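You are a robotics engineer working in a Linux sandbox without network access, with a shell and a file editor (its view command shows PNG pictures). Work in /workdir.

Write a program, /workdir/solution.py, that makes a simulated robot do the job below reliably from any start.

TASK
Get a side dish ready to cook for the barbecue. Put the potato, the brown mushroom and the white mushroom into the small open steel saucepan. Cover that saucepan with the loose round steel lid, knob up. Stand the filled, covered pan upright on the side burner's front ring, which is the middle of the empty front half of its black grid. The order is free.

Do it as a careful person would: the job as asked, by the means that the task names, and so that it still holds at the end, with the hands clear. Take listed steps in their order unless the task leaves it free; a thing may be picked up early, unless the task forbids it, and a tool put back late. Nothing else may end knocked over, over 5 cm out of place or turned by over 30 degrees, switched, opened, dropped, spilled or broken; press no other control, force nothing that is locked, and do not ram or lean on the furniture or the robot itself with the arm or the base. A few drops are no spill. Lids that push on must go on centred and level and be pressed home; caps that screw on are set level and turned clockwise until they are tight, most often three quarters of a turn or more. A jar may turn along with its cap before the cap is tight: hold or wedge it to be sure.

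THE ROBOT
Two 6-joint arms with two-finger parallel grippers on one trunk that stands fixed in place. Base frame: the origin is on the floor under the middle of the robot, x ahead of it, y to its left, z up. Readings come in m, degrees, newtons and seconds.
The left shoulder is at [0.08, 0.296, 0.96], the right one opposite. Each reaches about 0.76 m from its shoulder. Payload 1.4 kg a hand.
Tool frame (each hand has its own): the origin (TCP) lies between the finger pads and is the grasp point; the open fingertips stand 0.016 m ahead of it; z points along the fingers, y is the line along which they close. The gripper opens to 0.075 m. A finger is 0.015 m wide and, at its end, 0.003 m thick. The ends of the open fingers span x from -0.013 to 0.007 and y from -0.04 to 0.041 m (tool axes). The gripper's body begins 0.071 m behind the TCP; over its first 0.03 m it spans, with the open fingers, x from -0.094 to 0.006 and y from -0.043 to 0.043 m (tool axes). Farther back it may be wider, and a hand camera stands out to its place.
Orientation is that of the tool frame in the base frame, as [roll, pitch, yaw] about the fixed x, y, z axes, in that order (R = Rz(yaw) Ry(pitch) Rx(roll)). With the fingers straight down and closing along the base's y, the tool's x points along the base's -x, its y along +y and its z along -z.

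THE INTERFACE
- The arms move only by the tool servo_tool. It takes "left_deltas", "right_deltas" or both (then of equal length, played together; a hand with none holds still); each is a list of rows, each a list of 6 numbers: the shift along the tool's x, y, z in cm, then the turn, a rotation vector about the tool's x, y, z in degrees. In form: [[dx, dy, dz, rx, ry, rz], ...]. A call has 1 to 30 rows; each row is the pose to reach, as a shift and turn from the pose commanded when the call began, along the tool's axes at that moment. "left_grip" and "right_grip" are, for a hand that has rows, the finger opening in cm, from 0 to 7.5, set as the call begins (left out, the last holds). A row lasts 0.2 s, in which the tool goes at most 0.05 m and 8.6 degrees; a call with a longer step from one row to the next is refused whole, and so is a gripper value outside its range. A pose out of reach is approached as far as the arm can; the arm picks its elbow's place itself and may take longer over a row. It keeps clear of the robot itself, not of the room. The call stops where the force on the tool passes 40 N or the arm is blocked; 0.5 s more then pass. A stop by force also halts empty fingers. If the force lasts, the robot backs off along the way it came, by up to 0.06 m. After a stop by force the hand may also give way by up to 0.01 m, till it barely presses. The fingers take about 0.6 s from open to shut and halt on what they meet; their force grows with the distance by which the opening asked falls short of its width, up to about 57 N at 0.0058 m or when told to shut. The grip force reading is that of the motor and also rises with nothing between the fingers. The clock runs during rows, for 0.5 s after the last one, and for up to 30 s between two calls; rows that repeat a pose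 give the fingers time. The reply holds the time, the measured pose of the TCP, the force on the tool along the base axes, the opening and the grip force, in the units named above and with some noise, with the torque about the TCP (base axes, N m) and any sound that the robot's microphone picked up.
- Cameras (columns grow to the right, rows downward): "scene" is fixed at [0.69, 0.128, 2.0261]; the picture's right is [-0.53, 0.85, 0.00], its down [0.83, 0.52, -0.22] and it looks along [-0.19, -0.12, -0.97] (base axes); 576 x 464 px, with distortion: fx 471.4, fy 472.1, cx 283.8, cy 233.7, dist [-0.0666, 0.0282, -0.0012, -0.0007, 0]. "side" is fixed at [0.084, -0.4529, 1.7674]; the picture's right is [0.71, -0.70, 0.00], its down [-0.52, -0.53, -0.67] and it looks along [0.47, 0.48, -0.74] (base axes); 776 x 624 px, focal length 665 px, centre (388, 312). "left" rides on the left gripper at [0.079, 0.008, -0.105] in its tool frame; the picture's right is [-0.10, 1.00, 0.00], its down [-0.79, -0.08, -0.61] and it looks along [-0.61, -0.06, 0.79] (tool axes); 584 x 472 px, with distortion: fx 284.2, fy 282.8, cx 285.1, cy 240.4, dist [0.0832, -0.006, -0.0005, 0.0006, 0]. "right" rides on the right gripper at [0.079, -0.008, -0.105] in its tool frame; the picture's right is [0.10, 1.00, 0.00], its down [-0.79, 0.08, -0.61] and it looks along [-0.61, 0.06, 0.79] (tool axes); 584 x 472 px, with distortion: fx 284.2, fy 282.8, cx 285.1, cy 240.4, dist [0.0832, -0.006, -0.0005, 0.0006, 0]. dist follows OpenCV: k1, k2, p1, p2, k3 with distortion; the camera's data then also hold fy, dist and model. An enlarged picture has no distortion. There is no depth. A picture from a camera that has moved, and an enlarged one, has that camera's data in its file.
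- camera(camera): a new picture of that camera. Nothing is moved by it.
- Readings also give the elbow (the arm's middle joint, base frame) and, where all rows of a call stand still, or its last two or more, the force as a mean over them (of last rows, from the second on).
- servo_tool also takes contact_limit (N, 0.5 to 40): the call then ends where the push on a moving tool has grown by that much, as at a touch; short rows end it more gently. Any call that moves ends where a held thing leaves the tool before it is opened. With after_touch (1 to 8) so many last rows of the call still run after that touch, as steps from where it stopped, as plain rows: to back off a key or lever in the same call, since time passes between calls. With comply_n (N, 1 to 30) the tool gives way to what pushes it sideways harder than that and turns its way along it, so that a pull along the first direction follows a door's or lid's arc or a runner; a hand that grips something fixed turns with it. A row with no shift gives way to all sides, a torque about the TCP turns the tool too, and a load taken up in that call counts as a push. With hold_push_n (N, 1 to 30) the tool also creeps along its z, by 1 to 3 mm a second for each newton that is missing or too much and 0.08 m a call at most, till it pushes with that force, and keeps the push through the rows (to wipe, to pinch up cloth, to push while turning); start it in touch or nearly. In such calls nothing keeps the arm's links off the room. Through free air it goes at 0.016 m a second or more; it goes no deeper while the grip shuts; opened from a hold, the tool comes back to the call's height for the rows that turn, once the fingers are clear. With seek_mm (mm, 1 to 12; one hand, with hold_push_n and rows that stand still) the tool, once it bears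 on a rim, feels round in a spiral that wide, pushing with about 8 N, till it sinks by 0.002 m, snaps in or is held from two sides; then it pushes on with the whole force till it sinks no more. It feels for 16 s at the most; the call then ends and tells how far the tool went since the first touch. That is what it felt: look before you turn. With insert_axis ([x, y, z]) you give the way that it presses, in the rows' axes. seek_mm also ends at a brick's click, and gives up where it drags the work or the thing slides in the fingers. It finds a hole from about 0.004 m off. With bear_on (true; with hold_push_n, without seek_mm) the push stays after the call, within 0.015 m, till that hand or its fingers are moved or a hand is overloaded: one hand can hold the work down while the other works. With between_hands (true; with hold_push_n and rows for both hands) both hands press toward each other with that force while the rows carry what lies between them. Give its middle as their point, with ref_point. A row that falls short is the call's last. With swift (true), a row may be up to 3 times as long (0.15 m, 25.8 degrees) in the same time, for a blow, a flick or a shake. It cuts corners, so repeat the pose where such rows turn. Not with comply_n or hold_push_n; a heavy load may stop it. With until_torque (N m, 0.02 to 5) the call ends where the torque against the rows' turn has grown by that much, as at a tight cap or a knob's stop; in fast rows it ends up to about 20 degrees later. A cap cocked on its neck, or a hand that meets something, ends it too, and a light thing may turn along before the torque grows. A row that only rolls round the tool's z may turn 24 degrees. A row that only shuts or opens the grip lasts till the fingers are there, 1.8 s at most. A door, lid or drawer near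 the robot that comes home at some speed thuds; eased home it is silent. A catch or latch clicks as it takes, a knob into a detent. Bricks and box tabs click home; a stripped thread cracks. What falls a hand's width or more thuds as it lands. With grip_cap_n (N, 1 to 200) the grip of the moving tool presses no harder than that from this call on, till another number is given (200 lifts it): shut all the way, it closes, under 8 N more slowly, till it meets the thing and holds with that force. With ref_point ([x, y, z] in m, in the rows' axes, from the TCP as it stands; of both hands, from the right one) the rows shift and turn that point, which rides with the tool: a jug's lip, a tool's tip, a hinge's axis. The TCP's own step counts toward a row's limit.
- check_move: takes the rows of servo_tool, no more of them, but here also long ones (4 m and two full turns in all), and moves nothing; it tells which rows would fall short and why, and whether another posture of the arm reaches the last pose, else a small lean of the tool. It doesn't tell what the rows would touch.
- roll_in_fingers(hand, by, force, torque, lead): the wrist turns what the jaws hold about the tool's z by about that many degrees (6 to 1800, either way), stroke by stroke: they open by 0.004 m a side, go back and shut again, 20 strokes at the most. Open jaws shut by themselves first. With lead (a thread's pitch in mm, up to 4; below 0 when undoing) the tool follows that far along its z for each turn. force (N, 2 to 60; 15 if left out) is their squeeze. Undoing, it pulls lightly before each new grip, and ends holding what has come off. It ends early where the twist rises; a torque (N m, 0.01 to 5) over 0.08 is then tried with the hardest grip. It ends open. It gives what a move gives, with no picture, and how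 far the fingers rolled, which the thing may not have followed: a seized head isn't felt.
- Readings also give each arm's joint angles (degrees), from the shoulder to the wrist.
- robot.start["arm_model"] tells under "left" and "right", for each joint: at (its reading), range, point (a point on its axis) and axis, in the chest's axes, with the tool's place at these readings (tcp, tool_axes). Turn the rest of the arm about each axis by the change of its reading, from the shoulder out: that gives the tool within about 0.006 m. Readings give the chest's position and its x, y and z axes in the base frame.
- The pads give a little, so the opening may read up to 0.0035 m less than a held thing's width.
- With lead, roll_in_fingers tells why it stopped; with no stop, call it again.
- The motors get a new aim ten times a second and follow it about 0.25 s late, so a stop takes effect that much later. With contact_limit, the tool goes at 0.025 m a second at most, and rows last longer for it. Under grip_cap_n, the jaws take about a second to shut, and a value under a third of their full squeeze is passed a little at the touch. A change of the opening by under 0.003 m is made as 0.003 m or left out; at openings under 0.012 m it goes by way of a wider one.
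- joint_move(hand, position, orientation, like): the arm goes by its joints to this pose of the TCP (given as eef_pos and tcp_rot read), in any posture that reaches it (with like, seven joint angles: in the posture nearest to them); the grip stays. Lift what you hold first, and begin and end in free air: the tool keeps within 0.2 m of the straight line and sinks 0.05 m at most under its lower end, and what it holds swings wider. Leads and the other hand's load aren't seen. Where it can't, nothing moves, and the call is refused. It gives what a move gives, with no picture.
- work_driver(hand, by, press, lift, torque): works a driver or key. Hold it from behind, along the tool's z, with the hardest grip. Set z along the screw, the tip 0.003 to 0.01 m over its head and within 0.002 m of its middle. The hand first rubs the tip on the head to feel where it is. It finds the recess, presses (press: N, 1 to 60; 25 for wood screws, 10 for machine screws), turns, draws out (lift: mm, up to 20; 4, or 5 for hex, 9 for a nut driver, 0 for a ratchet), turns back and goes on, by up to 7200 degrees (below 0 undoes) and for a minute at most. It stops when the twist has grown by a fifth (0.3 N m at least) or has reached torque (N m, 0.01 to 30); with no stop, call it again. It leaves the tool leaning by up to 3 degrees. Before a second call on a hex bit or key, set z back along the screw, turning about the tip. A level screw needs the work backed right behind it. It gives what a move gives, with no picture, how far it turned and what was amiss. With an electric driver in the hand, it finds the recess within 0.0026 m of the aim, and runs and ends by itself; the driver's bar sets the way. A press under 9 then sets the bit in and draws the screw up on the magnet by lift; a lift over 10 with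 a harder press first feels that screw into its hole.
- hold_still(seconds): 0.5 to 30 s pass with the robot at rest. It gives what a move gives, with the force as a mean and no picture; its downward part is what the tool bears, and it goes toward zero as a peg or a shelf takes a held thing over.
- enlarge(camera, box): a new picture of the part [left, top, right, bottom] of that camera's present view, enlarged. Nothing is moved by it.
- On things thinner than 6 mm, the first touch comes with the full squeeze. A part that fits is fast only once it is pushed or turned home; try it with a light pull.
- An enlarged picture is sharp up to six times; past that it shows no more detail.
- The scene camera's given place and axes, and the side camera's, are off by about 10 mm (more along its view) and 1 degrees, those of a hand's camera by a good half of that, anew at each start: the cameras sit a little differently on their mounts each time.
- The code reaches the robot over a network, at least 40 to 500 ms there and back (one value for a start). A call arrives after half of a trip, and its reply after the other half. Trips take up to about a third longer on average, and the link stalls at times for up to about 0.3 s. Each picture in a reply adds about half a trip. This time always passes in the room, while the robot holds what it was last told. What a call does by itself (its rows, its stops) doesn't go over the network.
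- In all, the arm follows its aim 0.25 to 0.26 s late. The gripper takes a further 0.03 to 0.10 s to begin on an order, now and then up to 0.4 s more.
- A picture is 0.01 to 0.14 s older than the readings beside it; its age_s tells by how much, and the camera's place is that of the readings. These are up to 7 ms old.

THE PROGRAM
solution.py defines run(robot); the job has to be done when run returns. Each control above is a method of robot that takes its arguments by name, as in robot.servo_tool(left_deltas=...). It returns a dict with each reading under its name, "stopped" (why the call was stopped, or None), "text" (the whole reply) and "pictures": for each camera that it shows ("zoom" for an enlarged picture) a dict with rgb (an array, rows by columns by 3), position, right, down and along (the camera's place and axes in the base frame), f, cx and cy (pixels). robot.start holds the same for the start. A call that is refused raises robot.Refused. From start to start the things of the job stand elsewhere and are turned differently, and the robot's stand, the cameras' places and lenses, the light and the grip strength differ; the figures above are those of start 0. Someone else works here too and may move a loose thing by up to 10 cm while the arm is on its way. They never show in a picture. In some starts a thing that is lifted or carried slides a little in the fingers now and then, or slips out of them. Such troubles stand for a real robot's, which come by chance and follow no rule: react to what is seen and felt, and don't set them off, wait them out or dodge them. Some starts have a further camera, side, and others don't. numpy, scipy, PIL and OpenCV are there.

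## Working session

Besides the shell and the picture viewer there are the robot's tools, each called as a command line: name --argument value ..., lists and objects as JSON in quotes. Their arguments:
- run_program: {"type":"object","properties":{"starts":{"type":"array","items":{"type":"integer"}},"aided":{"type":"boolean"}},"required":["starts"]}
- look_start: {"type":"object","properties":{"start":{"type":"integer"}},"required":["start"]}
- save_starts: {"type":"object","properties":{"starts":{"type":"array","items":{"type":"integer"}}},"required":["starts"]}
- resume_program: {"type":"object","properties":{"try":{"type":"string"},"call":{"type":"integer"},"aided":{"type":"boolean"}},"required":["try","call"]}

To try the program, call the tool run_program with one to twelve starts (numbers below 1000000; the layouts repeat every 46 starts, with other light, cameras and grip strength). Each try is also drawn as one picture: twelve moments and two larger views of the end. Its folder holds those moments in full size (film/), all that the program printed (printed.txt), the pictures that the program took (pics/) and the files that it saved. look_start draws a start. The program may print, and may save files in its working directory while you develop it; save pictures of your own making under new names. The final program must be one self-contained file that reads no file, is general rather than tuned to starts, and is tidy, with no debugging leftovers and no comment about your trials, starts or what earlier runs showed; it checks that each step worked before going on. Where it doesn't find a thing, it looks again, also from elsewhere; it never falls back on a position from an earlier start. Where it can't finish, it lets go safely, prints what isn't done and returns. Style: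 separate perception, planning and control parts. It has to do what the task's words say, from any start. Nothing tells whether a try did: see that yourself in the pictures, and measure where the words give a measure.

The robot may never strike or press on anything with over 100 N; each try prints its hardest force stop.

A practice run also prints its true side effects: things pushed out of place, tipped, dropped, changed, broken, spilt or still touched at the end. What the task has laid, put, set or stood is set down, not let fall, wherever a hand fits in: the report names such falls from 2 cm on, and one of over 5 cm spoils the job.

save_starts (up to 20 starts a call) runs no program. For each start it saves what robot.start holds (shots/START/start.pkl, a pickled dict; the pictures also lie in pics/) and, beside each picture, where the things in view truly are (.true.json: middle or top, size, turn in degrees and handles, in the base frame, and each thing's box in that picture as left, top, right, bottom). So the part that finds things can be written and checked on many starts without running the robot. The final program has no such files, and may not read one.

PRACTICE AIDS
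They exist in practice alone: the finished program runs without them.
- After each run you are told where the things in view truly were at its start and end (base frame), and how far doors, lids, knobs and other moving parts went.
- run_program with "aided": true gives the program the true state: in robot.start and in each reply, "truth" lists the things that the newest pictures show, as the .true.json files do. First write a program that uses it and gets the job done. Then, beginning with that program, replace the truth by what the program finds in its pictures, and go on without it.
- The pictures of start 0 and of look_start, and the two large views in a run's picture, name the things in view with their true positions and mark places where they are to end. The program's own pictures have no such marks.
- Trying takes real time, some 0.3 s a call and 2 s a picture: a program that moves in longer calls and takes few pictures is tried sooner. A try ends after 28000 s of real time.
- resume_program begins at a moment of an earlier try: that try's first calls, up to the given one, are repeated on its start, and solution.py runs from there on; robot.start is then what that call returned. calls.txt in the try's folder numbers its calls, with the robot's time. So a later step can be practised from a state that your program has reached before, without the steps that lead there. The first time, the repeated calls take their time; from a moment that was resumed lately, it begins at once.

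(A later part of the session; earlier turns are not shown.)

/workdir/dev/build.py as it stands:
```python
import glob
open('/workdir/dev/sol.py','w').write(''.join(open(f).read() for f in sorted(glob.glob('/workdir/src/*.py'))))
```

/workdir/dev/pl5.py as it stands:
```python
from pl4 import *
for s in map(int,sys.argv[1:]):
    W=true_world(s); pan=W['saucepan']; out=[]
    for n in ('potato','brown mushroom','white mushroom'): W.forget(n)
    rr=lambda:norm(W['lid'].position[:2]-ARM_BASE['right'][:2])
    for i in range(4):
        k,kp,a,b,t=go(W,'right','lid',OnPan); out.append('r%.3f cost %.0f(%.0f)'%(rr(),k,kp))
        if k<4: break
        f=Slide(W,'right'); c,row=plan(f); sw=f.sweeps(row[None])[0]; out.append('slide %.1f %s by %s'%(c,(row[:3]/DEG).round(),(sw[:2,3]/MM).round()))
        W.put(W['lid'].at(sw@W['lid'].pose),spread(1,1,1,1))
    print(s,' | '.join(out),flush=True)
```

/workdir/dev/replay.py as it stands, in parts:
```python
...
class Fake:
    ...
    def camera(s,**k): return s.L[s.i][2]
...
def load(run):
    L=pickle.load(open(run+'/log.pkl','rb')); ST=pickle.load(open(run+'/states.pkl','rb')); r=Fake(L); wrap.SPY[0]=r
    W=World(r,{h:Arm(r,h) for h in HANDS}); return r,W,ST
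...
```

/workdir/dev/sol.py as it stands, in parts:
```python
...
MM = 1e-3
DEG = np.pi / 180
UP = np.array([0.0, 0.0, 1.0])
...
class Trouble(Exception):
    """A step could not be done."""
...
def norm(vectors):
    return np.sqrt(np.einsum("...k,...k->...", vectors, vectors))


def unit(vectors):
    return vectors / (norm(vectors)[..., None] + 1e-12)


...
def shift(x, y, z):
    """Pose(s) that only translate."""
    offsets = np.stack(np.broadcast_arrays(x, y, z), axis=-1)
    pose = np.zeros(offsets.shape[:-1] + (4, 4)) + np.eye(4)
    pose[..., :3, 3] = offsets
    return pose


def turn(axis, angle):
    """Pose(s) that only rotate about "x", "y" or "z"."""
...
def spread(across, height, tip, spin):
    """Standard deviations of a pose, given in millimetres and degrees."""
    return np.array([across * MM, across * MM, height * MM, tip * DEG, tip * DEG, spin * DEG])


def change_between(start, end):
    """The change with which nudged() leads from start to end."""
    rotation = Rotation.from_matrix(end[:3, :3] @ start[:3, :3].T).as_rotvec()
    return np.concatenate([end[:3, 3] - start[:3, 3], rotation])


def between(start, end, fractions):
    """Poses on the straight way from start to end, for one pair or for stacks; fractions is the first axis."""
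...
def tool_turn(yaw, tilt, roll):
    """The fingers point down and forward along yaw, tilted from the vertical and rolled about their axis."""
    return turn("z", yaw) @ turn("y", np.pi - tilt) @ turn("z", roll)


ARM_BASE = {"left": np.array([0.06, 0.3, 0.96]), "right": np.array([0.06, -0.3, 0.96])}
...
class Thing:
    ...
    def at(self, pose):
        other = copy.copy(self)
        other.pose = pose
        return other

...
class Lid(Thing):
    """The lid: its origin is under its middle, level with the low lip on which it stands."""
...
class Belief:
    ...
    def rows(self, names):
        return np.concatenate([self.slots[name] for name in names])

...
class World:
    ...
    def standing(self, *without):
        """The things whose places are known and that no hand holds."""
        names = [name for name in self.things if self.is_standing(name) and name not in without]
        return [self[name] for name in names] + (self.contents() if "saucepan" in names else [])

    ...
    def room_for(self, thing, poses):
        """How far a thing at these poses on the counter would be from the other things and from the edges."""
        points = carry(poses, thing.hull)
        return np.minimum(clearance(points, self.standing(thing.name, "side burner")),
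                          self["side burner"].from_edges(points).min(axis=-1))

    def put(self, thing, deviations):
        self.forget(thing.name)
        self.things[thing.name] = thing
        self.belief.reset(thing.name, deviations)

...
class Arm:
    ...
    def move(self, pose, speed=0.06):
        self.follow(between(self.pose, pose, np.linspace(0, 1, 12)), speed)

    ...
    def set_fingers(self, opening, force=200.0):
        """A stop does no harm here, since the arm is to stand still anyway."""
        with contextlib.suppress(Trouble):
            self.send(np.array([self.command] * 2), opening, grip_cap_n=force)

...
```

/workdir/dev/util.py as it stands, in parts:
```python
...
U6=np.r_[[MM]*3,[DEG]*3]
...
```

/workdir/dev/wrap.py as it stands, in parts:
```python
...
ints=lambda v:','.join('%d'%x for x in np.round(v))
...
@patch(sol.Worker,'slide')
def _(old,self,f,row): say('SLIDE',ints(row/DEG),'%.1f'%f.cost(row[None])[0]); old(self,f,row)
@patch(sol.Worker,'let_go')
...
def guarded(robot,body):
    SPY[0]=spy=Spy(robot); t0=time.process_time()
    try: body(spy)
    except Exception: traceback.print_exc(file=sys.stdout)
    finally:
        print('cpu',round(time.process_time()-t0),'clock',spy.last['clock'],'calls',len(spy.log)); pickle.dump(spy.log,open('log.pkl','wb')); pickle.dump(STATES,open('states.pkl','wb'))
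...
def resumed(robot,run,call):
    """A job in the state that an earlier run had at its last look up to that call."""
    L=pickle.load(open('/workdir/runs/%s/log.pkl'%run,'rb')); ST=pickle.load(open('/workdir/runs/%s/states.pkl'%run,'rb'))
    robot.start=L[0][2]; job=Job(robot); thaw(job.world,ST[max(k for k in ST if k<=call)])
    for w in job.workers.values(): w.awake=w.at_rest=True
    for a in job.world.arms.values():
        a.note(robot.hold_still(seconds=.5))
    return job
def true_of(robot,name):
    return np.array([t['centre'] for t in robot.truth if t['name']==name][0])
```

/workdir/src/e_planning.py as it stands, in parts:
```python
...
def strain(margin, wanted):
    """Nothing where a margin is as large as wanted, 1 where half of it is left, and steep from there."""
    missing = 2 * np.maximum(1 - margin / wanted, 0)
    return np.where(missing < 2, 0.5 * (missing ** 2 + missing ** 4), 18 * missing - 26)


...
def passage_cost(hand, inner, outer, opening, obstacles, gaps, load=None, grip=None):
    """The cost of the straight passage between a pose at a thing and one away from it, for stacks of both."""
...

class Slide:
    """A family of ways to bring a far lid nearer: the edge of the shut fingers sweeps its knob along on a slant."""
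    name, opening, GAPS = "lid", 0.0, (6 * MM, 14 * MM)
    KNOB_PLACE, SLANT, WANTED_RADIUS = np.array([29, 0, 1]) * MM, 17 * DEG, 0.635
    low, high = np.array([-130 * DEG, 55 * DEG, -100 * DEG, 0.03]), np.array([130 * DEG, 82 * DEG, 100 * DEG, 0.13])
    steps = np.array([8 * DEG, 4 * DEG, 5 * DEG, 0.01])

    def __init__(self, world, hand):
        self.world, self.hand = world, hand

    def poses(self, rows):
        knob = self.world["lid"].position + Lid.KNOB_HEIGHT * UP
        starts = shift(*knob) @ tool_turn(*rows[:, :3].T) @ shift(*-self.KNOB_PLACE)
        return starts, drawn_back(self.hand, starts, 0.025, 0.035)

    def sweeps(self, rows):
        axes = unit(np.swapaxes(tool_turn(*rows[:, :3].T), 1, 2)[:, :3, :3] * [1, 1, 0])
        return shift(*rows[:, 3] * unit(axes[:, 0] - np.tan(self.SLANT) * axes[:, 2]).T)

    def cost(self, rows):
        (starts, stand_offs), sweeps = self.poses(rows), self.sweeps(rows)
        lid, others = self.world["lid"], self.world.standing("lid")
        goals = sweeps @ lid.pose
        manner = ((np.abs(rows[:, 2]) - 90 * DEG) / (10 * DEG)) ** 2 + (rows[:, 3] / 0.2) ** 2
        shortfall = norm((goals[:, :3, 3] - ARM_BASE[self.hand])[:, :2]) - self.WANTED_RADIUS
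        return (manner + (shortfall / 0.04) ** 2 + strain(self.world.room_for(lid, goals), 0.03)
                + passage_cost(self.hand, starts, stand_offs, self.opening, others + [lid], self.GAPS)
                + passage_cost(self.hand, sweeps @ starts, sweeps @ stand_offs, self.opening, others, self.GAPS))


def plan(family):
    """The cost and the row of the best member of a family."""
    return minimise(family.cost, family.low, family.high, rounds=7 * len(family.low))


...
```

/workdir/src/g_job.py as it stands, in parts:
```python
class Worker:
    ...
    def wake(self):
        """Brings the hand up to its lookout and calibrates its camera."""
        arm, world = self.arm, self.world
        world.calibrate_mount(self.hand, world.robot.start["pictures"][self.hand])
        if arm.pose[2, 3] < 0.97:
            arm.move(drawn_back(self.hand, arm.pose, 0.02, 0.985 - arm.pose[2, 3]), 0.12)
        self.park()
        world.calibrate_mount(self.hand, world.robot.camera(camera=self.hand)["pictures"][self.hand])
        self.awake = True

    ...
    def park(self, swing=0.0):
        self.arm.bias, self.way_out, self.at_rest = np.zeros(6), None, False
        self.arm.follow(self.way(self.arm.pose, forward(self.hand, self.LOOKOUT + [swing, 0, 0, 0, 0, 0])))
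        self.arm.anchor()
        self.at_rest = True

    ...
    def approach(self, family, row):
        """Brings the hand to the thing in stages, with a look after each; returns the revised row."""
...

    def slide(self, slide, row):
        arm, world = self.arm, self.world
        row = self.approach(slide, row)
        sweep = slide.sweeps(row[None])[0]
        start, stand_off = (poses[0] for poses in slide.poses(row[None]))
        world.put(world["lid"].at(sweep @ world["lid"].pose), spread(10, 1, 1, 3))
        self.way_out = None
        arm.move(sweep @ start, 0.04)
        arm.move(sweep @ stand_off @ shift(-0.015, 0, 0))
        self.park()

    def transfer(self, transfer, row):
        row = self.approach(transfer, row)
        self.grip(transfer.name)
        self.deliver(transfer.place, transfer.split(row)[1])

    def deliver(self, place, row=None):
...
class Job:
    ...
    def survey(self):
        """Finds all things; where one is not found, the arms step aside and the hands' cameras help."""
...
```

View /tmp/m.png

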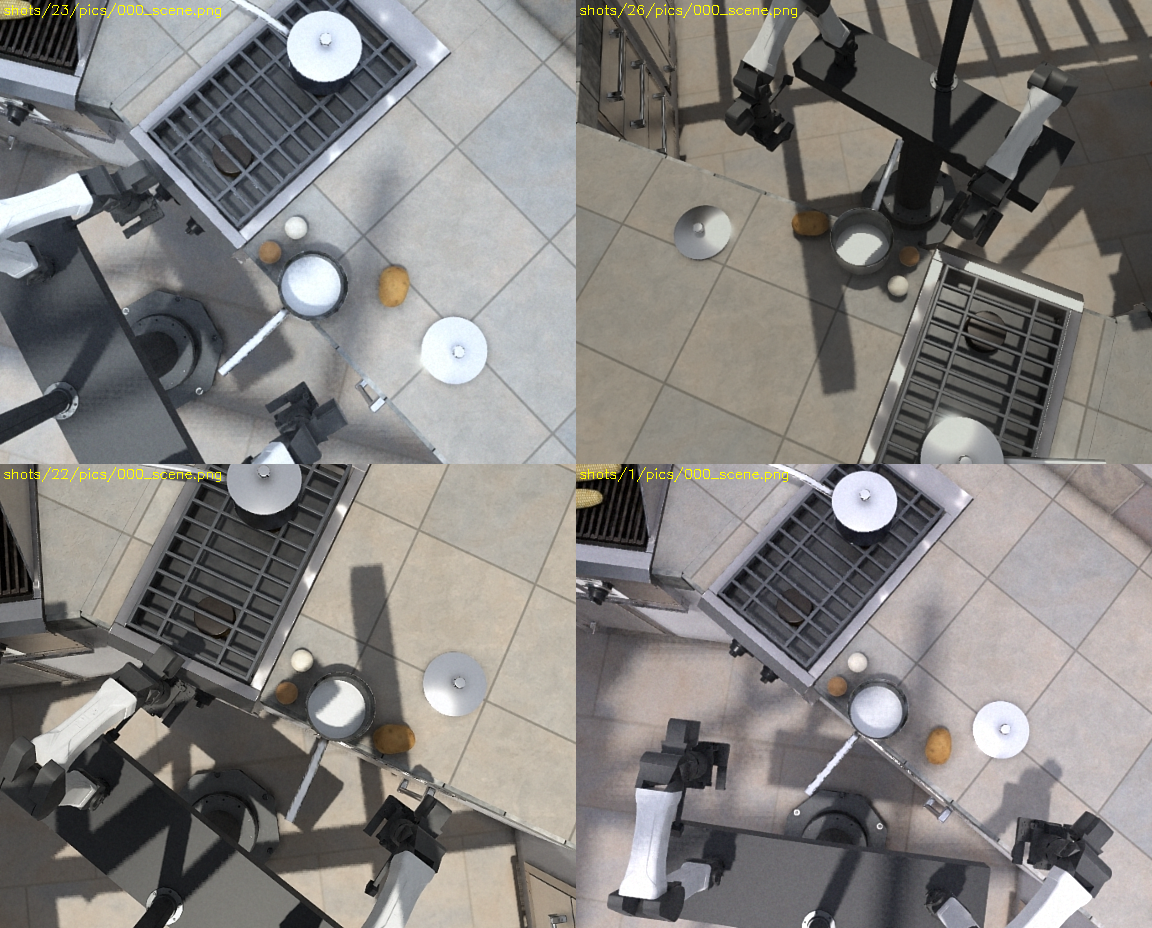

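```bash
cd /workdir; (python3 dev/pl5.py 23 19 22 35 34 24 3 > /tmp/a.txt &  python3 dev/pl5.py 25 14 13 26 21 18 8 > /tmp/b.txt; wait); cat /tmp/a.txt /tmp/b.txt
sed -i "s/say('SLIDE',ints(row\/DEG)/say('SLIDE',ints(row[:3]\/DEG),'%d'%(row[3]\/MM)/" dev/wrap.py
cat > solution.py <<'E'
import sys; sys.path.insert(0,'/workdir/dev')
from wrap import *
def body(robot):
    job=resumed(robot,'016_start23',207); job.run()
def run(robot): guarded(robot,body)
E
```

```text
23 r0.747 cost 65(65) | slide 5.5 [ -3.  72. -83.] by [ -49. -120.] | r0.716 cost 10(10) | slide 1.2 [-5. 65. 88.] by [-28. 127.] | r0.669 cost 1(1)
19 r0.732 cost 60(60) | slide 2.8 [ -5.  70. -86.] by [ -51. -120.] | r0.690 cost 1(1)
22 r0.726 cost 59(58) | slide 2.1 [  2.  67. -87.] by [ -36. -125.] | r0.685 cost 2(2)
35 r0.723 cost 51(51) | slide 1.7 [ -7.  68. -88.] by [ -55. -118.] | r0.676 cost 1(1)
34 r0.714 cost 32(31) | slide 1.0 [ -4.  67. -88.] by [ -46. -118.] | r0.662 cost 2(2)
24 r0.714 cost 29(29) | slide 1.8 [ -0.  61. -86.] by [ -42. -123.] | r0.677 cost 1(1)
3 r0.710 cost 23(23) | slide 1.0 [14. 65. 88.] by [-58.  91.] | r0.665 cost 1(1)
25 r0.708 cost 18(18) | slide 0.7 [-14.  66. -88.] by [ -65. -103.] | r0.654 cost 1(1)
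14 r0.705 cost 14(14) | slide 0.6 [-10.  66. -89.] by [ -54. -103.] | r0.653 cost 1(1)
13 r0.705 cost 13(13) | slide 0.5 [-17.  67. -88.] by [-69. -99.] | r0.647 cost 1(1)
26 r0.703 cost 12(12) | slide 0.6 [-11.  67. -88.] by [-47. -84.] | r0.655 cost 2(2)
21 r0.702 cost 10(10) | slide 0.5 [-10.  65. -89.] by [ -54. -103.] | r0.648 cost 1(1)
18 r0.701 cost 10(10) | slide 0.7 [ -1.  60. -89.] by [ -42. -123.] | r0.655 cost 1(1)
8 r0.686 cost 2(2)
```

resume_program --try "016_start23" --call 208 --aided true

```text
start 23: the program ran to its end; ended at 1072 s after 300 calls; force stops 0; side effects: mushroom broken; picture: runs/035_start23/film.png
truly, at the start (base frame, m): mushroom middle [0.559, 0.047, 0.942], turned -45.0 degrees; small saucepan middle [0.512, -0.084, 0.986], turned -167.0 degrees; mushroom middle [0.637, 0.065, 0.942], turned -45.0 degrees; potato middle [0.757, -0.158, 0.946], turned -131.0 degrees; small saucepan lid middle [0.805, -0.349, 0.939], turned 44.0 degrees; front ring top [0.599, 0.297, 0.948], turned -77.0 degrees; side burner igniter button middle [0.425, 0.283, 0.828], slid to -0.0 (shut 0.0, open 0.005); front ring knob middle [0.398, 0.34, 0.761], turned to 0.0 degrees (shut 0.0, open 180.0); rear ring knob middle [0.426, 0.219, 0.766], turned to 0.0 degrees (shut 0.0, open 180.0); side burner drip tray middle [0.604, 0.309, 0.65], slid to 0.0 (shut 0.0, open 0.36); right igniter button middle [0.204, 0.703, 0.822], slid to -0.0 (shut 0.0, open 0.005)
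truly, at the end (base frame, m): mushroom middle [0.59, -0.03, 0.947], turned 17.0 degrees; small saucepan middle [0.515, -0.085, 0.986], turned -167.0 degrees; mushroom middle [0.567, -0.066, 0.944], turned -82.0 degrees; potato middle [0.624, -0.069, 0.95], turned -138.0 degrees; small saucepan lid middle [0.78, -0.389, 0.939], turned 46.0 degrees; front ring top [0.599, 0.297, 0.948], turned -77.0 degrees; side burner igniter button middle [0.425, 0.283, 0.828], slid to -0.0 (shut 0.0, open 0.005); front ring knob middle [0.398, 0.34, 0.761], turned to 0.0 degrees (shut 0.0, open 180.0); rear ring knob middle [0.426, 0.219, 0.766], turned to 0.0 degrees (shut 0.0, open 180.0)
truly, parts that move: side burner igniter button slides from 0 (shut) to 5 (open) mm: -0 at the start, -0 to -0 on the way, -0 at the end; front ring knob turns from 0 (shut) to 180 (open) degrees: 0 at the start, 0 to 0 on the way, 0 at the end; rear ring knob turns from 0 (shut) to 180 (open) degrees: 0 at the start, 0 to 0 on the way, 0 at the end; side burner drip tray slides from 0 (shut) to 360 (open) mm: 0 at the start, 0 to 0 on the way, 0 at the end; right igniter button slides from 0 (shut) to 5 (open) mm: -0 at the start, -0 to -0 on the way, -0 at the end
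4 PLAN r L OnPan 66
4 SLIDE 4,75,-79 128 10.1
28 PLAN r L OnPan 73
28 SLIDE 8,79,-73 37 16.5
56 PLAN r L OnPan 87
56 SLIDE 8,81,-71 30 19.0
80 PLAN r L OnPan 88
99 STOP stopped in row 3 (right hand): the arm was blocked (hand on something outside); the commanded pose is now the 
100 Trouble: the right arm was stopped.
108 PLAN r L OnPan 165
108 Trouble: the lid is out of reach.
110 PLAN r L OnPan 161
110 Trouble: the lid is out of reach.
112 PLAN r L OnPan 157
112 Trouble: the lid is out of reach.
114 PLAN r L OnPan 155
114 Trouble: the lid is out of reach.
116 PLAN r L OnPan 153
116 Trouble: the lid is out of reach.
118 PLAN r L OnPan 152
118 Trouble: the lid is out of reach.
120 PLAN r L OnPan 150
120 Trouble: the lid is out of reach.
122 PLAN r L OnPan 150
122 Trouble: the lid is out of reach.
124 PLAN r L OnPan 150
148 Trouble: the fingers did not close on the lid.
156 PLAN r L OnPan 65
174 STOP stopped in row 2 (right hand): the arm was blocked; the commanded pose is now the measured one
175 Trouble: the fingers did not close on the lid.
183 PLAN r L OnPan 65
203 STOP stopped in row 3 (right hand): the arm was blocked (hand on something outside); the commanded pose is now the 
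204 Trouble: the right arm was stopped.
212 PLAN r L OnPan 64
232 STOP stopped in row 2 (right hand): the arm was blocked; the commanded pose is now the measured one
233 Trouble: the fingers did not close on the lid.
241 PLAN r L OnPan 64
263 STOP stopped in row 2 (right hand): the arm was blocked; the commanded pose is now the measured one
264 Trouble: the fingers did not close on the lid.
272 PLAN r L OnPan 60
293 STOP stopped in row 2 (right hand): the arm was blocked; the commanded pose is now the measured one
294 Trouble: the fingers did not close on the lid.
300 Not done: the lid is not on the saucepan.
300 Not done: the saucepan is not on the front ring.
cpu 166 clock 1072.1 calls 301
```

```bash
cd /workdir; awk '$1<=82' runs/035_start23/dbg.txt | cut -c1-190 | grep -v "cand\|way" | head -90; python3 - <<'E'
import pickle,numpy as np
L=pickle.load(open('runs/035_start23/log.pkl','rb'))
for i,(n,k,o) in enumerate(L[:28]):
    if n=='servo_tool': print(i,len(k.get('right_deltas',[])),o['right_eef_pos'],o['right_tcp_rot'],o['right_ft_force'])
E
```

```text
3   look s G88/160(0,0,0) S80/104(1,0,0) L81/86(0,0,0) 
4   look s S76/93(0,0,0) P86/41(0,0,0) B48/48(-15,-2,0) W84/36(-13,-4,0) 
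4 SURVEY est  pan 616,-63,921 y-167 | L 203,-282,-1 | P 18,-2,28 | B -17,35,52 | W -46,-2,53 | ring -9,364,27
4 SURVEY true pan 606,-64,920 y-167 | M -16,34,27 top61 t69 | M -39,-2,24 top58 t51 | P 18,-5,30 top57 t0 | L 199,-285,19 top39 t0 | ring -7,361,28
4 PLAN r L OnPan 66
4   row 9,74,-66 -4,8 [ 0.76 -0.56  0.12 -6.28  0.01  0.01]
4 SLIDE 4,75,-79 128 10.1
5   fingers (0.0,) -> 0.0
7   look r L77/54(2,1,-5) 
8   look s L94/79(0,0,0) 
8   replan 10.5
10   settle 2,3,-5,0,0,1 -> 0,1,-2,0,0,0
11   look r L84/53(1,3,0) 
12   look s L96/60(0,0,0) 
12   replan 10.7
13   settle 2,1,0,0,0,0 -> 2,1,0,0,0,0
14   look r L85/50(0,1,0) 
18   settle -1,-1,-9,0,1,0 -> 0,-1,6,0,0,0
19   look r L86/29(1,-1,1) 
21   settle 1,-1,7,0,-1,0 -> 0,0,0,0,0,0
27   look s G88/160(0,0,0) S80/104(0,0,0) L2/86(0,0,0) ABSENT ['L']
27   look s G88/160(0,0,0) S80/104(0,0,0) 
27   look s L85/85(36,49,0) 
28   look s S77/93(0,0,0) P85/43(0,0,0) B51/48(-1,0,0) W84/36(-1,0,0) 
28 SURVEY est  pan 617,-64,921 y-167 | L 208,-356,-1 | P 19,-2,28 | B -17,35,52 | W -46,-2,52 | ring -9,364,27
28 SURVEY true pan 606,-64,920 y-167 | M -16,34,27 top61 t69 | M -39,-2,24 top58 t51 | P 18,-5,30 top57 t0 | L 202,-359,19 top39 t0 | ring -7,361,28
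28 PLAN r L OnPan 73
28   row 5,77,-71 -1,8 [ 1.   -0.27  0.01 -6.27  0.    0.09]
28 SLIDE 8,79,-73 37 16.5
29   fingers (0.0,) -> 0.0
31   look r L83/31(-3,-8,-2) 
32   look s L94/81(0,0,0) 
32   replan 16.9
34   settle 3,-2,-2,0,0,0 -> 0,0,-2,0,0,0
35   look r L84/49(1,3,0) 
36   look s L97/58(0,0,0) 
36   replan 17.2
40   settle -1,1,-3,0,0,0 -> 0,0,-1,0,0,0
41   look r L91/47(0,3,0) 
45   settle -1,2,-8,0,1,0 -> 0,-1,6,0,0,0
46   look r L77/28(1,1,0) 
49   settle 1,1,6,0,0,0 -> 0,0,3,0,0,0
55   look s G88/160(0,0,0) S81/104(0,0,0) L84/85(7,24,0) 
56   look s S76/93(0,0,0) P84/43(0,0,0) B51/48(0,0,0) W86/36(0,0,0) 
56 SURVEY est  pan 617,-65,921 y-167 | L 208,-366,-1 | P 19,-2,28 | B -17,35,52 | W -47,-2,52 | ring -9,364,27
56 SURVEY true pan 606,-64,920 y-167 | M -16,34,27 top61 t69 | M -39,-2,24 top58 t51 | P 18,-5,30 top57 t0 | L 202,-369,19 top39 t0 | ring -7,361,28
56 PLAN r L OnPan 87
56   row -24,75,91 0,8 [ 0.17  0.02  0.04 -5.43  0.03  0.14]
56 SLIDE 8,81,-71 30 19.0
57   fingers (0.0,) -> 0.0
59   look r L98/21(-1,-6,-2) 
60   look s L95/78(0,0,0) 
60   replan 19.1
64   settle 2,-2,-2,0,0,0 -> 0,0,-2,0,0,0
65   look r L78/43(0,1,1) 
66   look s L97/57(0,0,0) 
66   replan 19.1
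67   settle 0,1,0,0,0,0 -> 0,1,0,0,0,0
68   look r L87/45(0,1,0) 
70   settle 0,1,-4,0,0,0 -> 0,1,1,0,0,0
71   look r L74/32(1,1,1) 
73   settle 1,2,1,0,0,0 -> -1,1,1,0,0,0
79   look s G88/160(0,0,0) S80/104(0,0,0) L80/86(5,21,0) 
80   look s S77/93(0,0,0) P87/42(0,0,0) B50/48(0,0,0) W84/35(0,0,0) 
80 SURVEY est  pan 618,-66,921 y-167 | L 208,-375,-1 | P 19,-2,28 | B -17,35,52 | W -47,-2,52 | ring -9,364,27
80 SURVEY true pan 606,-64,920 y-167 | M -16,34,27 top61 t69 | M -39,-2,24 top58 t51 | P 18,-5,30 top57 t0 | L 201,-377,19 top39 t0 | ring -7,361,28
80 PLAN r L OnPan 88
80   row 4,78,-76 0,8 [ 0.7   0.01  0.01 -6.27  0.    0.01]
81   fingers (np.float64(0.0504),) -> 0.05
5 2 [0.2652, -0.3002, 1.1081] [179.7, 26.4, 177.7] [0.9, -0.3, 2.5]
6 29 [0.7127, -0.3252, 1.0351] [-120.8, 25.8, -102.5] [-7.1, -0.4, -2.3]
9 8 [0.7853, -0.3234, 0.9854] [-108.1, 12.5, -90.6] [3.3, -1.0, 1.4]
10 3 [0.787, -0.3207, 0.9819] [-108.0, 12.3, -90.0] [-4.7, -0.1, 0.8]
13 6 [0.7994, -0.3181, 0.9635] [-108.0, 12.4, -89.5] [-8.5, -0.6, -0.4]
15 6 [0.8157, -0.3163, 0.9546] [-106.7, 12.5, -88.6] [3.8, 0.6, 2.2]
16 3 [0.8153, -0.3162, 0.9415] [-108.1, 12.5, -89.0] [-0.3, -0.9, 1.3]
17 3 [0.8144, -0.316, 0.941] [-108.2, 12.5, -89.0] [10.7, 0.8, 0.0]
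18 3 [0.814, -0.3164, 0.94] [-108.4, 12.5, -89.1] [8.3, 0.5, -1.9]
20 3 [0.8144, -0.3181, 0.94] [-108.8, 12.5, -89.3] [1.4, 0.2, -1.4]
21 3 [0.8154, -0.3174, 0.9473] [-108.0, 12.5, -89.1] [-1.7, -0.1, -1.2]
22 22 [0.7817, -0.4377, 0.9413] [-108.4, 13.3, -89.4] [7.8, -1.8, -1.3]
23 9 [0.7566, -0.4255, 0.9807] [-107.9, 13.2, -89.0] [8.2, -0.9, 0.1]
24 18 [0.5371, -0.3464, 1.075] [-151.9, 39.8, -135.3] [3.3, -0.8, 1.4]
25 18 [0.2661, -0.2993, 1.1075] [178.9, 26.1, 178.4] [1.7, 0.3, 1.8]
```

```bash
cd /workdir; cat runs/015_start23/printed.txt | cut -c1-200 | head -40; cat runs/014_start23/printed.txt | cut -c1-200 | head -20; ls runs/015_start23 runs/015_start23/pics | head -70
```

```text
try 90 65 r 0.7603751834555385 room 0.02873440619690526
pressed [-5.7, 0.2, 4.9] [ 0.29 -0.38 -1.05  0.2  -0.08  0.03]
pulled [10.7, -1.4, 2.9] [-43.01   2.94  -1.24   0.1   -1.17  -0.19]
lid [ 0.79 -0.34  0.92] [[0.765, -0.344, 0.939]]
try 60 55 r 0.7262943770953102 room 0.03536291867588748
pressed [-0.9, 0.1, 4.5] [ 0.69 -0.    0.09  0.19 -0.    0.03]
pulled [7.2, 0.1, 1.5] [-42.71   0.96  -9.54  -0.1   -0.08  -0.28]
lid [ 0.78 -0.34  0.92] [[0.763, -0.344, 0.939]]
try 30 48 r 0.7234954581457166 room -0.0029859252017835347
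cpu 15 clock 91.9 calls 47
try 60 55 r 0.7592927642359144 room -0.001438146819771835
try 90 65 r 0.7592927642359144 room 0.02979659372511062
24 STOP stopped in row 21 (right hand): the arm was blocked (hand on something outside); the commanded pose is now the
Traceback (most recent call last):
  File "/workdir/dev/wrap.py", line 99, in guarded
    try: body(spy)
         ~~~~^^^^^
  File "solution.py", line 17, in body
    arm.weight,arm.weight_point=-6.0,np.array([0,0,.016]); P=pose(); arm.move(P,.03); print('pressed',robot.last['right_ft_force'],change_between(P,arm.pose)/U6)
                                                                     ~~~~~~~~^^^^^^^
  File "/workdir/dev/sol.py", line 1491, in move
    self.follow(between(self.pose, pose, np.linspace(0, 1, 12)), speed)
    ~~~~~~~~~~~^^^^^^^^^^^^^^^^^^^^^^^^^^^^^^^^^^^^^^^^^^^^^^^^^^^^^^^^
  File "/workdir/dev/sol.py", line 1488, in follow
    self.send(resampled(way, np.interp(stops, rows, np.arange(len(way)))))
    ~~~~~~~~~^^^^^^^^^^^^^^^^^^^^^^^^^^^^^^^^^^^^^^^^^^^^^^^^^^^^^^^^^^^^^
  File "/workdir/dev/sol.py", line 1474, in send
    raise Trouble(f"the {self.hand} arm was stopped")
sol.Trouble: the right arm was stopped
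cpu 7 clock 47.5 calls 25
runs/015_start23:
calls.txt
dbg.txt
film
film.png
log.pkl
look_009.jpg
look_010.jpg
look_011.jpg
look_012.jpg
look_018.jpg
look_029.jpg
look_029a.jpg
look_029b.jpg
look_030.jpg
look_035.jpg
look_045.jpg
look_046.jpg
pics
printed.txt
snap_021_touch.jpg
snap_025_pulled.jpg
snap_037_touch.jpg
snap_041_pulled.jpg
solution.py
states.pkl

runs/015_start23/pics:
000_left.json
000_left.png
000_right.json
000_right.png
000_scene.json
000_scene.png
000_side.json
000_side.png
005_left.json
005_left.png
010_right.json
010_right.png
011_scene.json
011_scene.png
012_zoom.json
012_zoom.png
013_left.json
013_left.png
014_right.json
014_right.png
023_right.json
023_right.png
027_zoom.json
027_zoom.png
028_right.json
028_right.png
032_zoom.json
032_zoom.png
037_scene.json
037_scene.png
038_zoom.json
038_zoom.png
045_right.json
045_right.png
047_zoom.json
047_zoom.png
048_right.json
048_right.png
052_zoom.json
052_zoom.png
058_scene.json
058_scene.png
```

```bash
cd /workdir && python3 - <<'E'
p='src/e_planning.py'; s=open(p).read()
a=s.index('class Slide:'); b=s.index('def plan(family):')
s=s[:a]+'''class Slide:
    """A family of ways to draw a far lid nearer: the fingertips nip the near edge of its knob from above and below."""
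    name, opening, SQUEEZE, GAPS = "lid", 0.025, 10.0, (6 * MM, 12 * MM)
    KNOB_PLACE, WANTED_RADIUS = np.array([2, 0, 19]) * MM, 0.63
    low, high = np.array([-130, 60, -100, -45]) * DEG, np.array([130, 82, 100, 45]) * DEG
    steps = np.array([8, 4, 5, 5]) * DEG

    def __init__(self, world, hand):
        self.world, self.hand = world, hand

    def poses(self, rows):
        knob = self.world["lid"].position + (Lid.KNOB_HEIGHT - 2 * MM) * UP
        nips = shift(*knob) @ tool_turn(*rows[:, :3].T) @ shift(*-self.KNOB_PLACE)
        return nips, nips @ shift(0, 0, -0.05)

    def pulls(self, rows):
        ray = (self.world["lid"].position - ARM_BASE[self.hand]) * [1, 1, 0]
        length = max(norm(ray) - self.WANTED_RADIUS, 0.03)
        return shift(*(turn("z", rows[:, 3])[:, :3, :3] @ unit(ray) * -length).T)

    def cost(self, rows):
        (nips, stand_offs), pulls = self.poses(rows), self.pulls(rows)
        lid, others = self.world["lid"], self.world.standing("lid")
        manner = ((np.abs(rows[:, 2]) - 90 * DEG) / (5 * DEG)) ** 2 + ((rows[:, 1] - 75 * DEG) / (10 * DEG)) ** 2
        return (manner + (rows[:, 3] / (30 * DEG)) ** 2 + strain(self.world.room_for(lid, pulls @ lid.pose), 0.03)
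                + passage_cost(self.hand, nips, stand_offs, self.opening, others, self.GAPS)
                + passage_cost(self.hand, pulls @ nips, pulls @ stand_offs, self.opening, others, self.GAPS))


'''+s[b:]
open(p,'w').write(s)
p='src/g_job.py'; s=open(p).read()
a=s.index('    def slide(self, slide, row):'); b=s.index('    def transfer(self, transfer, row):')
s=s[:a]+'''    def slide(self, slide, row):
        arm, world = self.arm, self.world
        row = self.approach(slide, row)
        pull = slide.pulls(row[None])[0]
        nip, stand_off = (poses[0] for poses in slide.poses(row[None]))
        arm.set_fingers(0, slide.SQUEEZE)
        if not 0.005 < arm.opening < 0.022:
            raise Trouble("the fingers did not close on the lid")
        world.put(world["lid"].at(pull @ world["lid"].pose), spread(10, 1, 1, 3))
        self.way_out = None
        arm.move(pull @ nip, 0.04)
        arm.set_fingers(self.opening)
        arm.move(pull @ stand_off)
        self.park()

'''+s[b:]
open(p,'w').write(s)
E
python3 dev/build.py; sed -i "s/say('SLIDE',ints(row\[:3\]\/DEG),'%d'%(row\[3\]\/MM)/say('SLIDE',ints(row\/DEG)/" dev/wrap.py
cat > solution.py <<'E'
import sys; sys.path.insert(0,'/workdir/dev')
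from wrap import *
def body(robot):
    job=resumed(robot,'016_start23',207); W=job.world; w=job.workers['right']; arm=w.arm
    job.survey(); f=Slide(W,'right'); cost,row=plan(f); print('plan',cost,row/DEG)
    l0=true_of(robot,'small saucepan lid')
    row=w.approach(f,row)
    touch,pull=f.poses(row[None])[0][0],f.pulls(row[None])[0]
    def rep(s):
        cv2.imwrite('v_%03d.jpg'%len(robot.log),robot.camera(camera='right')['pictures']['right']['rgb'][::-1,::-1,::-1]); print(s,ints(change_between(touch,arm.pose)/U6),'F',robot.last['right_ft_force'],arm.opening,arm.pressure,'lid',ints((true_of(robot,'small saucepan lid')-l0)/MM))
    rep('touch')
    arm.set_fingers(0,f.SQUEEZE); rep('nip')
    for p in between(touch,pull@touch,[.3,1]): arm.move(p,.04); rep('pull')
    arm.set_fingers(f.opening); rep('open'); arm.move(pull@touch@shift(0,0,-.05)); rep('back')
def run(robot): guarded(robot,body)
E
```

```text
(no output)
```

resume_program --try "016_start23" --call 208 --aided true

```text
start 23: the program ran to its end; ended at 510 s after 30 calls; force stops 0; side effects: mushroom broken; picture: runs/036_start23/film.png
truly, at the start (base frame, m): mushroom middle [0.559, 0.047, 0.942], turned -45.0 degrees; small saucepan middle [0.512, -0.084, 0.986], turned -167.0 degrees; mushroom middle [0.637, 0.065, 0.942], turned -45.0 degrees; potato middle [0.757, -0.158, 0.946], turned -131.0 degrees; small saucepan lid middle [0.805, -0.349, 0.939], turned 44.0 degrees; front ring top [0.599, 0.297, 0.948], turned -77.0 degrees; side burner igniter button middle [0.425, 0.283, 0.828], slid to -0.0 (shut 0.0, open 0.005); front ring knob middle [0.398, 0.34, 0.761], turned to 0.0 degrees (shut 0.0, open 180.0); rear ring knob middle [0.426, 0.219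, 0.766], turned to 0.0 degrees (shut 0.0, open 180.0); side burner drip tray middle [0.604, 0.309, 0.65], slid to 0.0 (shut 0.0, open 0.36); right igniter button middle [0.204, 0.703, 0.822], slid to -0.0 (shut 0.0, open 0.005)
truly, at the end (base frame, m): mushroom middle [0.59, -0.03, 0.947], turned 17.0 degrees; small saucepan middle [0.515, -0.085, 0.986], turned -167.0 degrees; mushroom middle [0.567, -0.066, 0.944], turned -82.0 degrees; potato middle [0.624, -0.069, 0.95], turned -138.0 degrees; small saucepan lid middle [0.696, -0.285, 0.939], turned 43.0 degrees; front ring top [0.599, 0.297, 0.948], turned -77.0 degrees; side burner igniter button middle [0.425, 0.283, 0.828], slid to -0.0 (shut 0.0, open 0.005); front ring knob middle [0.398, 0.34, 0.761], turned to 0.0 degrees (shut 0.0, open 180.0); rear ring knob middle [0.426, 0.219, 0.766], turned to 0.0 degrees (shut 0.0, open 180.0)
truly, parts that move: side burner igniter button slides from 0 (shut) to 5 (open) mm: -0 at the start, -0 to -0 on the way, -0 at the end; front ring knob turns from 0 (shut) to 180 (open) degrees: 0 at the start, 0 to 0 on the way, 0 at the end; rear ring knob turns from 0 (shut) to 180 (open) degrees: 0 at the start, 0 to 0 on the way, 0 at the end; side burner drip tray slides from 0 (shut) to 360 (open) mm: 0 at the start, 0 to 0 on the way, 0 at the end; right igniter button slides from 0 (shut) to 5 (open) mm: -0 at the start, -0 to -0 on the way, -0 at the end
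plan 1.044296941528518 [  3.33  71.12 -90.09 -26.47]
touch 0,-1,0,0,0,0 F [-2.9, -0.5, 1.3] 0.0252 0.6 lid 0,0,0
nip 0,-1,0,0,0,0 F [-0.4, -0.3, 1.7] 0.0129 12.3 lid 2,0,0
pull -30,16,0,0,-2,0 F [9.7, -1.0, -0.7] 0.0126 10.4 lid -27,17,0
pull -109,62,-1,0,-1,0 F [5.1, 0.0, -0.2] 0.0122 10.0 lid -107,64,0
open -111,62,-4,0,0,0 F [4.1, -0.1, -1.6] 0.0252 0.2 lid -107,64,0
back -160,64,5,-1,1,0 F [1.5, -0.4, -3.1] 0.0252 0.0 lid -109,64,0
cpu 9 clock 509.1 calls 31
```

```bash
cd /workdir; ls runs/036_start23/v_*; python3 - <<'E'
import cv2,glob,numpy as np
F=sorted(glob.glob('runs/036_start23/v_*.jpg'))[:4]
ims=[cv2.resize(cv2.imread(f)[190:340,220:370],None,fx=2.4,fy=2.4,interpolation=cv2.INTER_CUBIC) for f in F]
cv2.imwrite('/tmp/m.png',np.hstack(ims))
E
```

```text
runs/036_start23/v_020.jpg
runs/036_start23/v_022.jpg
runs/036_start23/v_024.jpg
runs/036_start23/v_026.jpg
runs/036_start23/v_028.jpg
runs/036_start23/v_030.jpg
```

View /tmp/m.png

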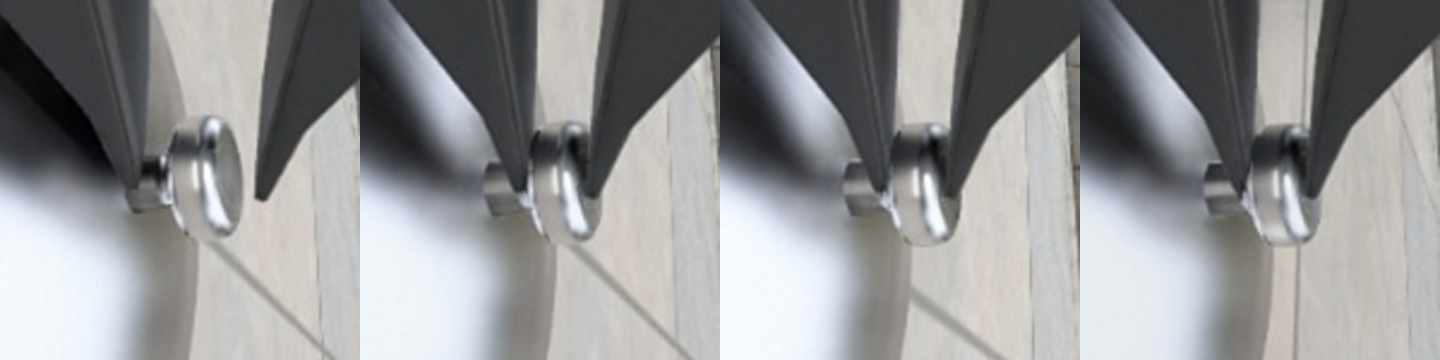

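```bash
cd /workdir; awk '$1>=84 && $1<=172' runs/016_start23/dbg.txt | cut -c1-200 | grep -v "cand\|way" | head -100
```

```text
86   settle 2,-1,-15,-1,1,0 -> 0,0,-1,0,0,0
87   look r S79/43(0,0,-1) P90/11(0,0,0) 
87   replan 2.0
88   settle 0,1,2,0,0,0 -> 0,1,2,0,0,0
89   look r S41/30(1,-1,0) B26/14(1,0,0) 
89   replan 2.0
90   settle 0,0,0,0,0,0 -> 0,0,0,0,0,0
91   look r S52/34(0,0,-1) B27/14(0,0,-1) 
91   settle 0,1,-1,0,0,0 -> 0,1,-1,0,0,0
91 LETGO P fall 11
92   fingers (0.07060000000000001,) -> 0.0707
96   look s G88/160(0,0,0) S80/104(1,-1,0) L81/85(0,0,0) B98/48(0,0,0) W98/48(0,0,0) 
97   look s S80/92(0,0,0) P65/48(1,-2,-1) B98/48(0,0,0) W97/48(0,0,0) 
97 SURVEY est  pan 612,-61,920 y-165 | L 208,-283,0 | P 19,-1,28 | B -46,109,26 | W 32,129,26 | ring -9,362,28
97 SURVEY true pan 603,-63,920 y-166 | M -44,110,22 top44 t0 | M 34,128,22 top44 t0 | P 19,-3,30 top57 t0 | L 202,-286,19 top39 t0 | ring -4,360,28
97 PLAN l W MushroomIntoPan 11
97   row -12,50,-15 -2,6 [ 0.18 -0.43  0.24 -0.01  0.04  0.03 -0.42 -0.61 -0.21  0.    0.13]
98   fingers (np.float64(0.07139999999999999),) -> 0.071
100   look l S76/32(1,-10,10) B94/17(1,-9,7) W72/48(0,-10,7) 
101   look s G65/28(0,0,0) S83/43(0,0,0) B97/48(0,0,0) W97/48(0,0,0) 
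101   replan 8.2
105   settle 2,-3,-1,0,-1,0 -> -1,1,-3,0,1,0
106   look l S66/15(0,-4,2) B80/22(0,-4,1) W56/38(0,-4,1) 
107   look s G69/37(0,0,0) S84/43(0,0,0) B97/19(0,0,0) W94/30(0,0,0) 
107   replan 7.8
109   settle 0,-1,2,0,0,0 -> 0,0,1,0,0,0
110   look l S76/8(1,-1,0) B75/27(1,-1,0) W79/31(1,-2,0) 
111   settle 0,0,0,0,0,0 -> 0,0,0,0,0,0
112   look l B48/18(0,0,1) W66/27(0,0,1) 
112   settle 1,-1,1,-1,0,0 -> 1,-1,1,-1,0,0
113   fingers (0, 4.0) -> 0.0466
114   look l B40/17(0,0,0) W64/15(0,-1,1) 
114   replan 7.3
116   look l S75/29(0,2,-1) W54/23(1,0,-1) 
117   look s S77/76(0,-1,0) W65/7(-6,2,-1) 
117   replan 6.4
119   settle 2,5,-2,0,0,0 -> 0,0,-2,0,0,0
120   look l S76/24(0,0,-1) W47/22(0,0,0) 
120   replan 6.2
124   settle -1,0,-19,1,2,1 -> -2,2,-17,1,2,0
125   look l S71/24(-1,-2,-1) W50/18(0,-1,0) 
125   replan 6.3
127 STOP stopped in row 3 (left hand): the arm was blocked (hand on something outside); the commanded pose is now the m
128 Trouble: the left arm was stopped.
128 RECOVER
129   fingers (0, 4.0) -> 0.0396
131   look s G88/142(0,0,0) S83/90(1,-1,0) L82/86(0,0,0) W80/7(-1,0,0) 
132   look s S81/79(0,0,0) P79/43(0,0,-1) W95/8(-1,0,0) 
132 SURVEY est  pan 614,-64,920 y-166 | L 205,-282,-1 | P 19,-1,27 | B -47,111,25 | W -7,43,125 | ring -8,364,28
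132 SURVEY true pan 605,-64,920 y-167 | M -46,111,22 top44 t0 | M -6,40,122 top158 t36 | P 18,-4,30 top57 t0 | L 200,-285,19 top39 t0 | ring -6,361,28
134   look l S82/75(-4,1,3) W51/19(0,-1,1) 
135   look s S81/74(0,0,0) W98/11(0,0,0) 
135   replan 5.8
137   settle -2,2,8,-1,0,0 -> 0,0,0,0,0,0
138   look l S75/79(1,2,0) W48/21(0,0,0) 
138   replan 5.5
142   settle 2,-1,-17,1,1,0 -> -2,2,-9,1,1,0
143   look l S60/56(-2,0,-2) W38/20(0,0,-1) 
143   replan 5.3
146 STOP stopped in row 3 (left hand): the arm was blocked (hand on something outside); the commanded pose is now the m
147 Trouble: the left arm was stopped.
147 RECOVER
148   fingers (0, 4.0) -> 0.0392
150   look s G88/160(0,0,0) S78/85(1,-1,0) L81/86(0,0,0) 
151   look s S77/74(0,0,0) P86/37(0,0,0) W72/6(-1,0,0) 
151 SURVEY est  pan 616,-65,921 y-166 | L 204,-281,-1 | P 19,-1,28 | B -48,112,25 | W -39,7,127 | ring -9,365,28
151 SURVEY true pan 606,-64,920 y-167 | M -47,111,22 top44 t0 | M -39,4,123 top159 t29 | P 18,-5,30 top57 t0 | L 199,-285,19 top39 t0 | ring -7,361,28
153   look l S76/79(0,1,2) W50/22(-1,-1,1) 
154   look s S80/72(0,0,0) B97/31(0,0,0) W86/10(0,0,0) 
154   replan 12.0
156   settle -1,-2,-6,1,1,0 -> 0,0,-1,0,0,0
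157   look l S76/78(-1,0,-1) W60/20(0,0,0) 
157   replan 11.9
158   settle 1,0,-2,0,0,0 -> 1,0,-2,0,0,0
159   look l S61/47(0,0,0) W55/21(0,0,0) 
159   replan 11.8
160   settle 0,0,-1,-1,0,0 -> 0,0,-1,-1,0,0
161   look l S57/43(0,0,-1) W40/9(0,0,0) 
161   replan 11.9
162   settle 1,0,-1,-1,0,1 -> 1,0,-1,-1,0,1
163   look l S66/46(-1,0,0) B86/7(-1,0,0) W56/8(0,0,0) 
163   settle 0,0,-1,-1,0,1 -> 0,0,-1,-1,0,1
163 LETGO W fall 26
164   fingers (np.float64(0.0564),) -> 0.0562
169   look s G88/160(0,0,0) S80/104(1,0,0) L81/86(0,0,0) B97/48(0,0,0) 
170   look s S76/93(0,0,0) P85/39(0,0,0) B98/48(0,0,0) W55/48(3,-2,0) 
170 SURVEY est  pan 615,-63,921 y-167 | L 204,-282,-1 | P 19,-2,28 | B -48,111,25 | W -33,2,53 | ring -10,364,28
170 SURVEY true pan 606,-66,920 y-168 | M -47,113,22 top44 t0 | M -39,1,24 top57 t50 | P 18,-3,30 top57 t0 | L 199,-283,19 top39 t0 | ring -7,363,28
170 PLAN r B MushroomIntoPan 11
170   row 13,50,-11 -4,5 [ 0.41 -0.16  0.28  0.    0.04  0.04  0.82  0.08 -0.09  0.03  0.22]
171   fingers (np.float64(0.07139999999999999),) -> 0.0707
```

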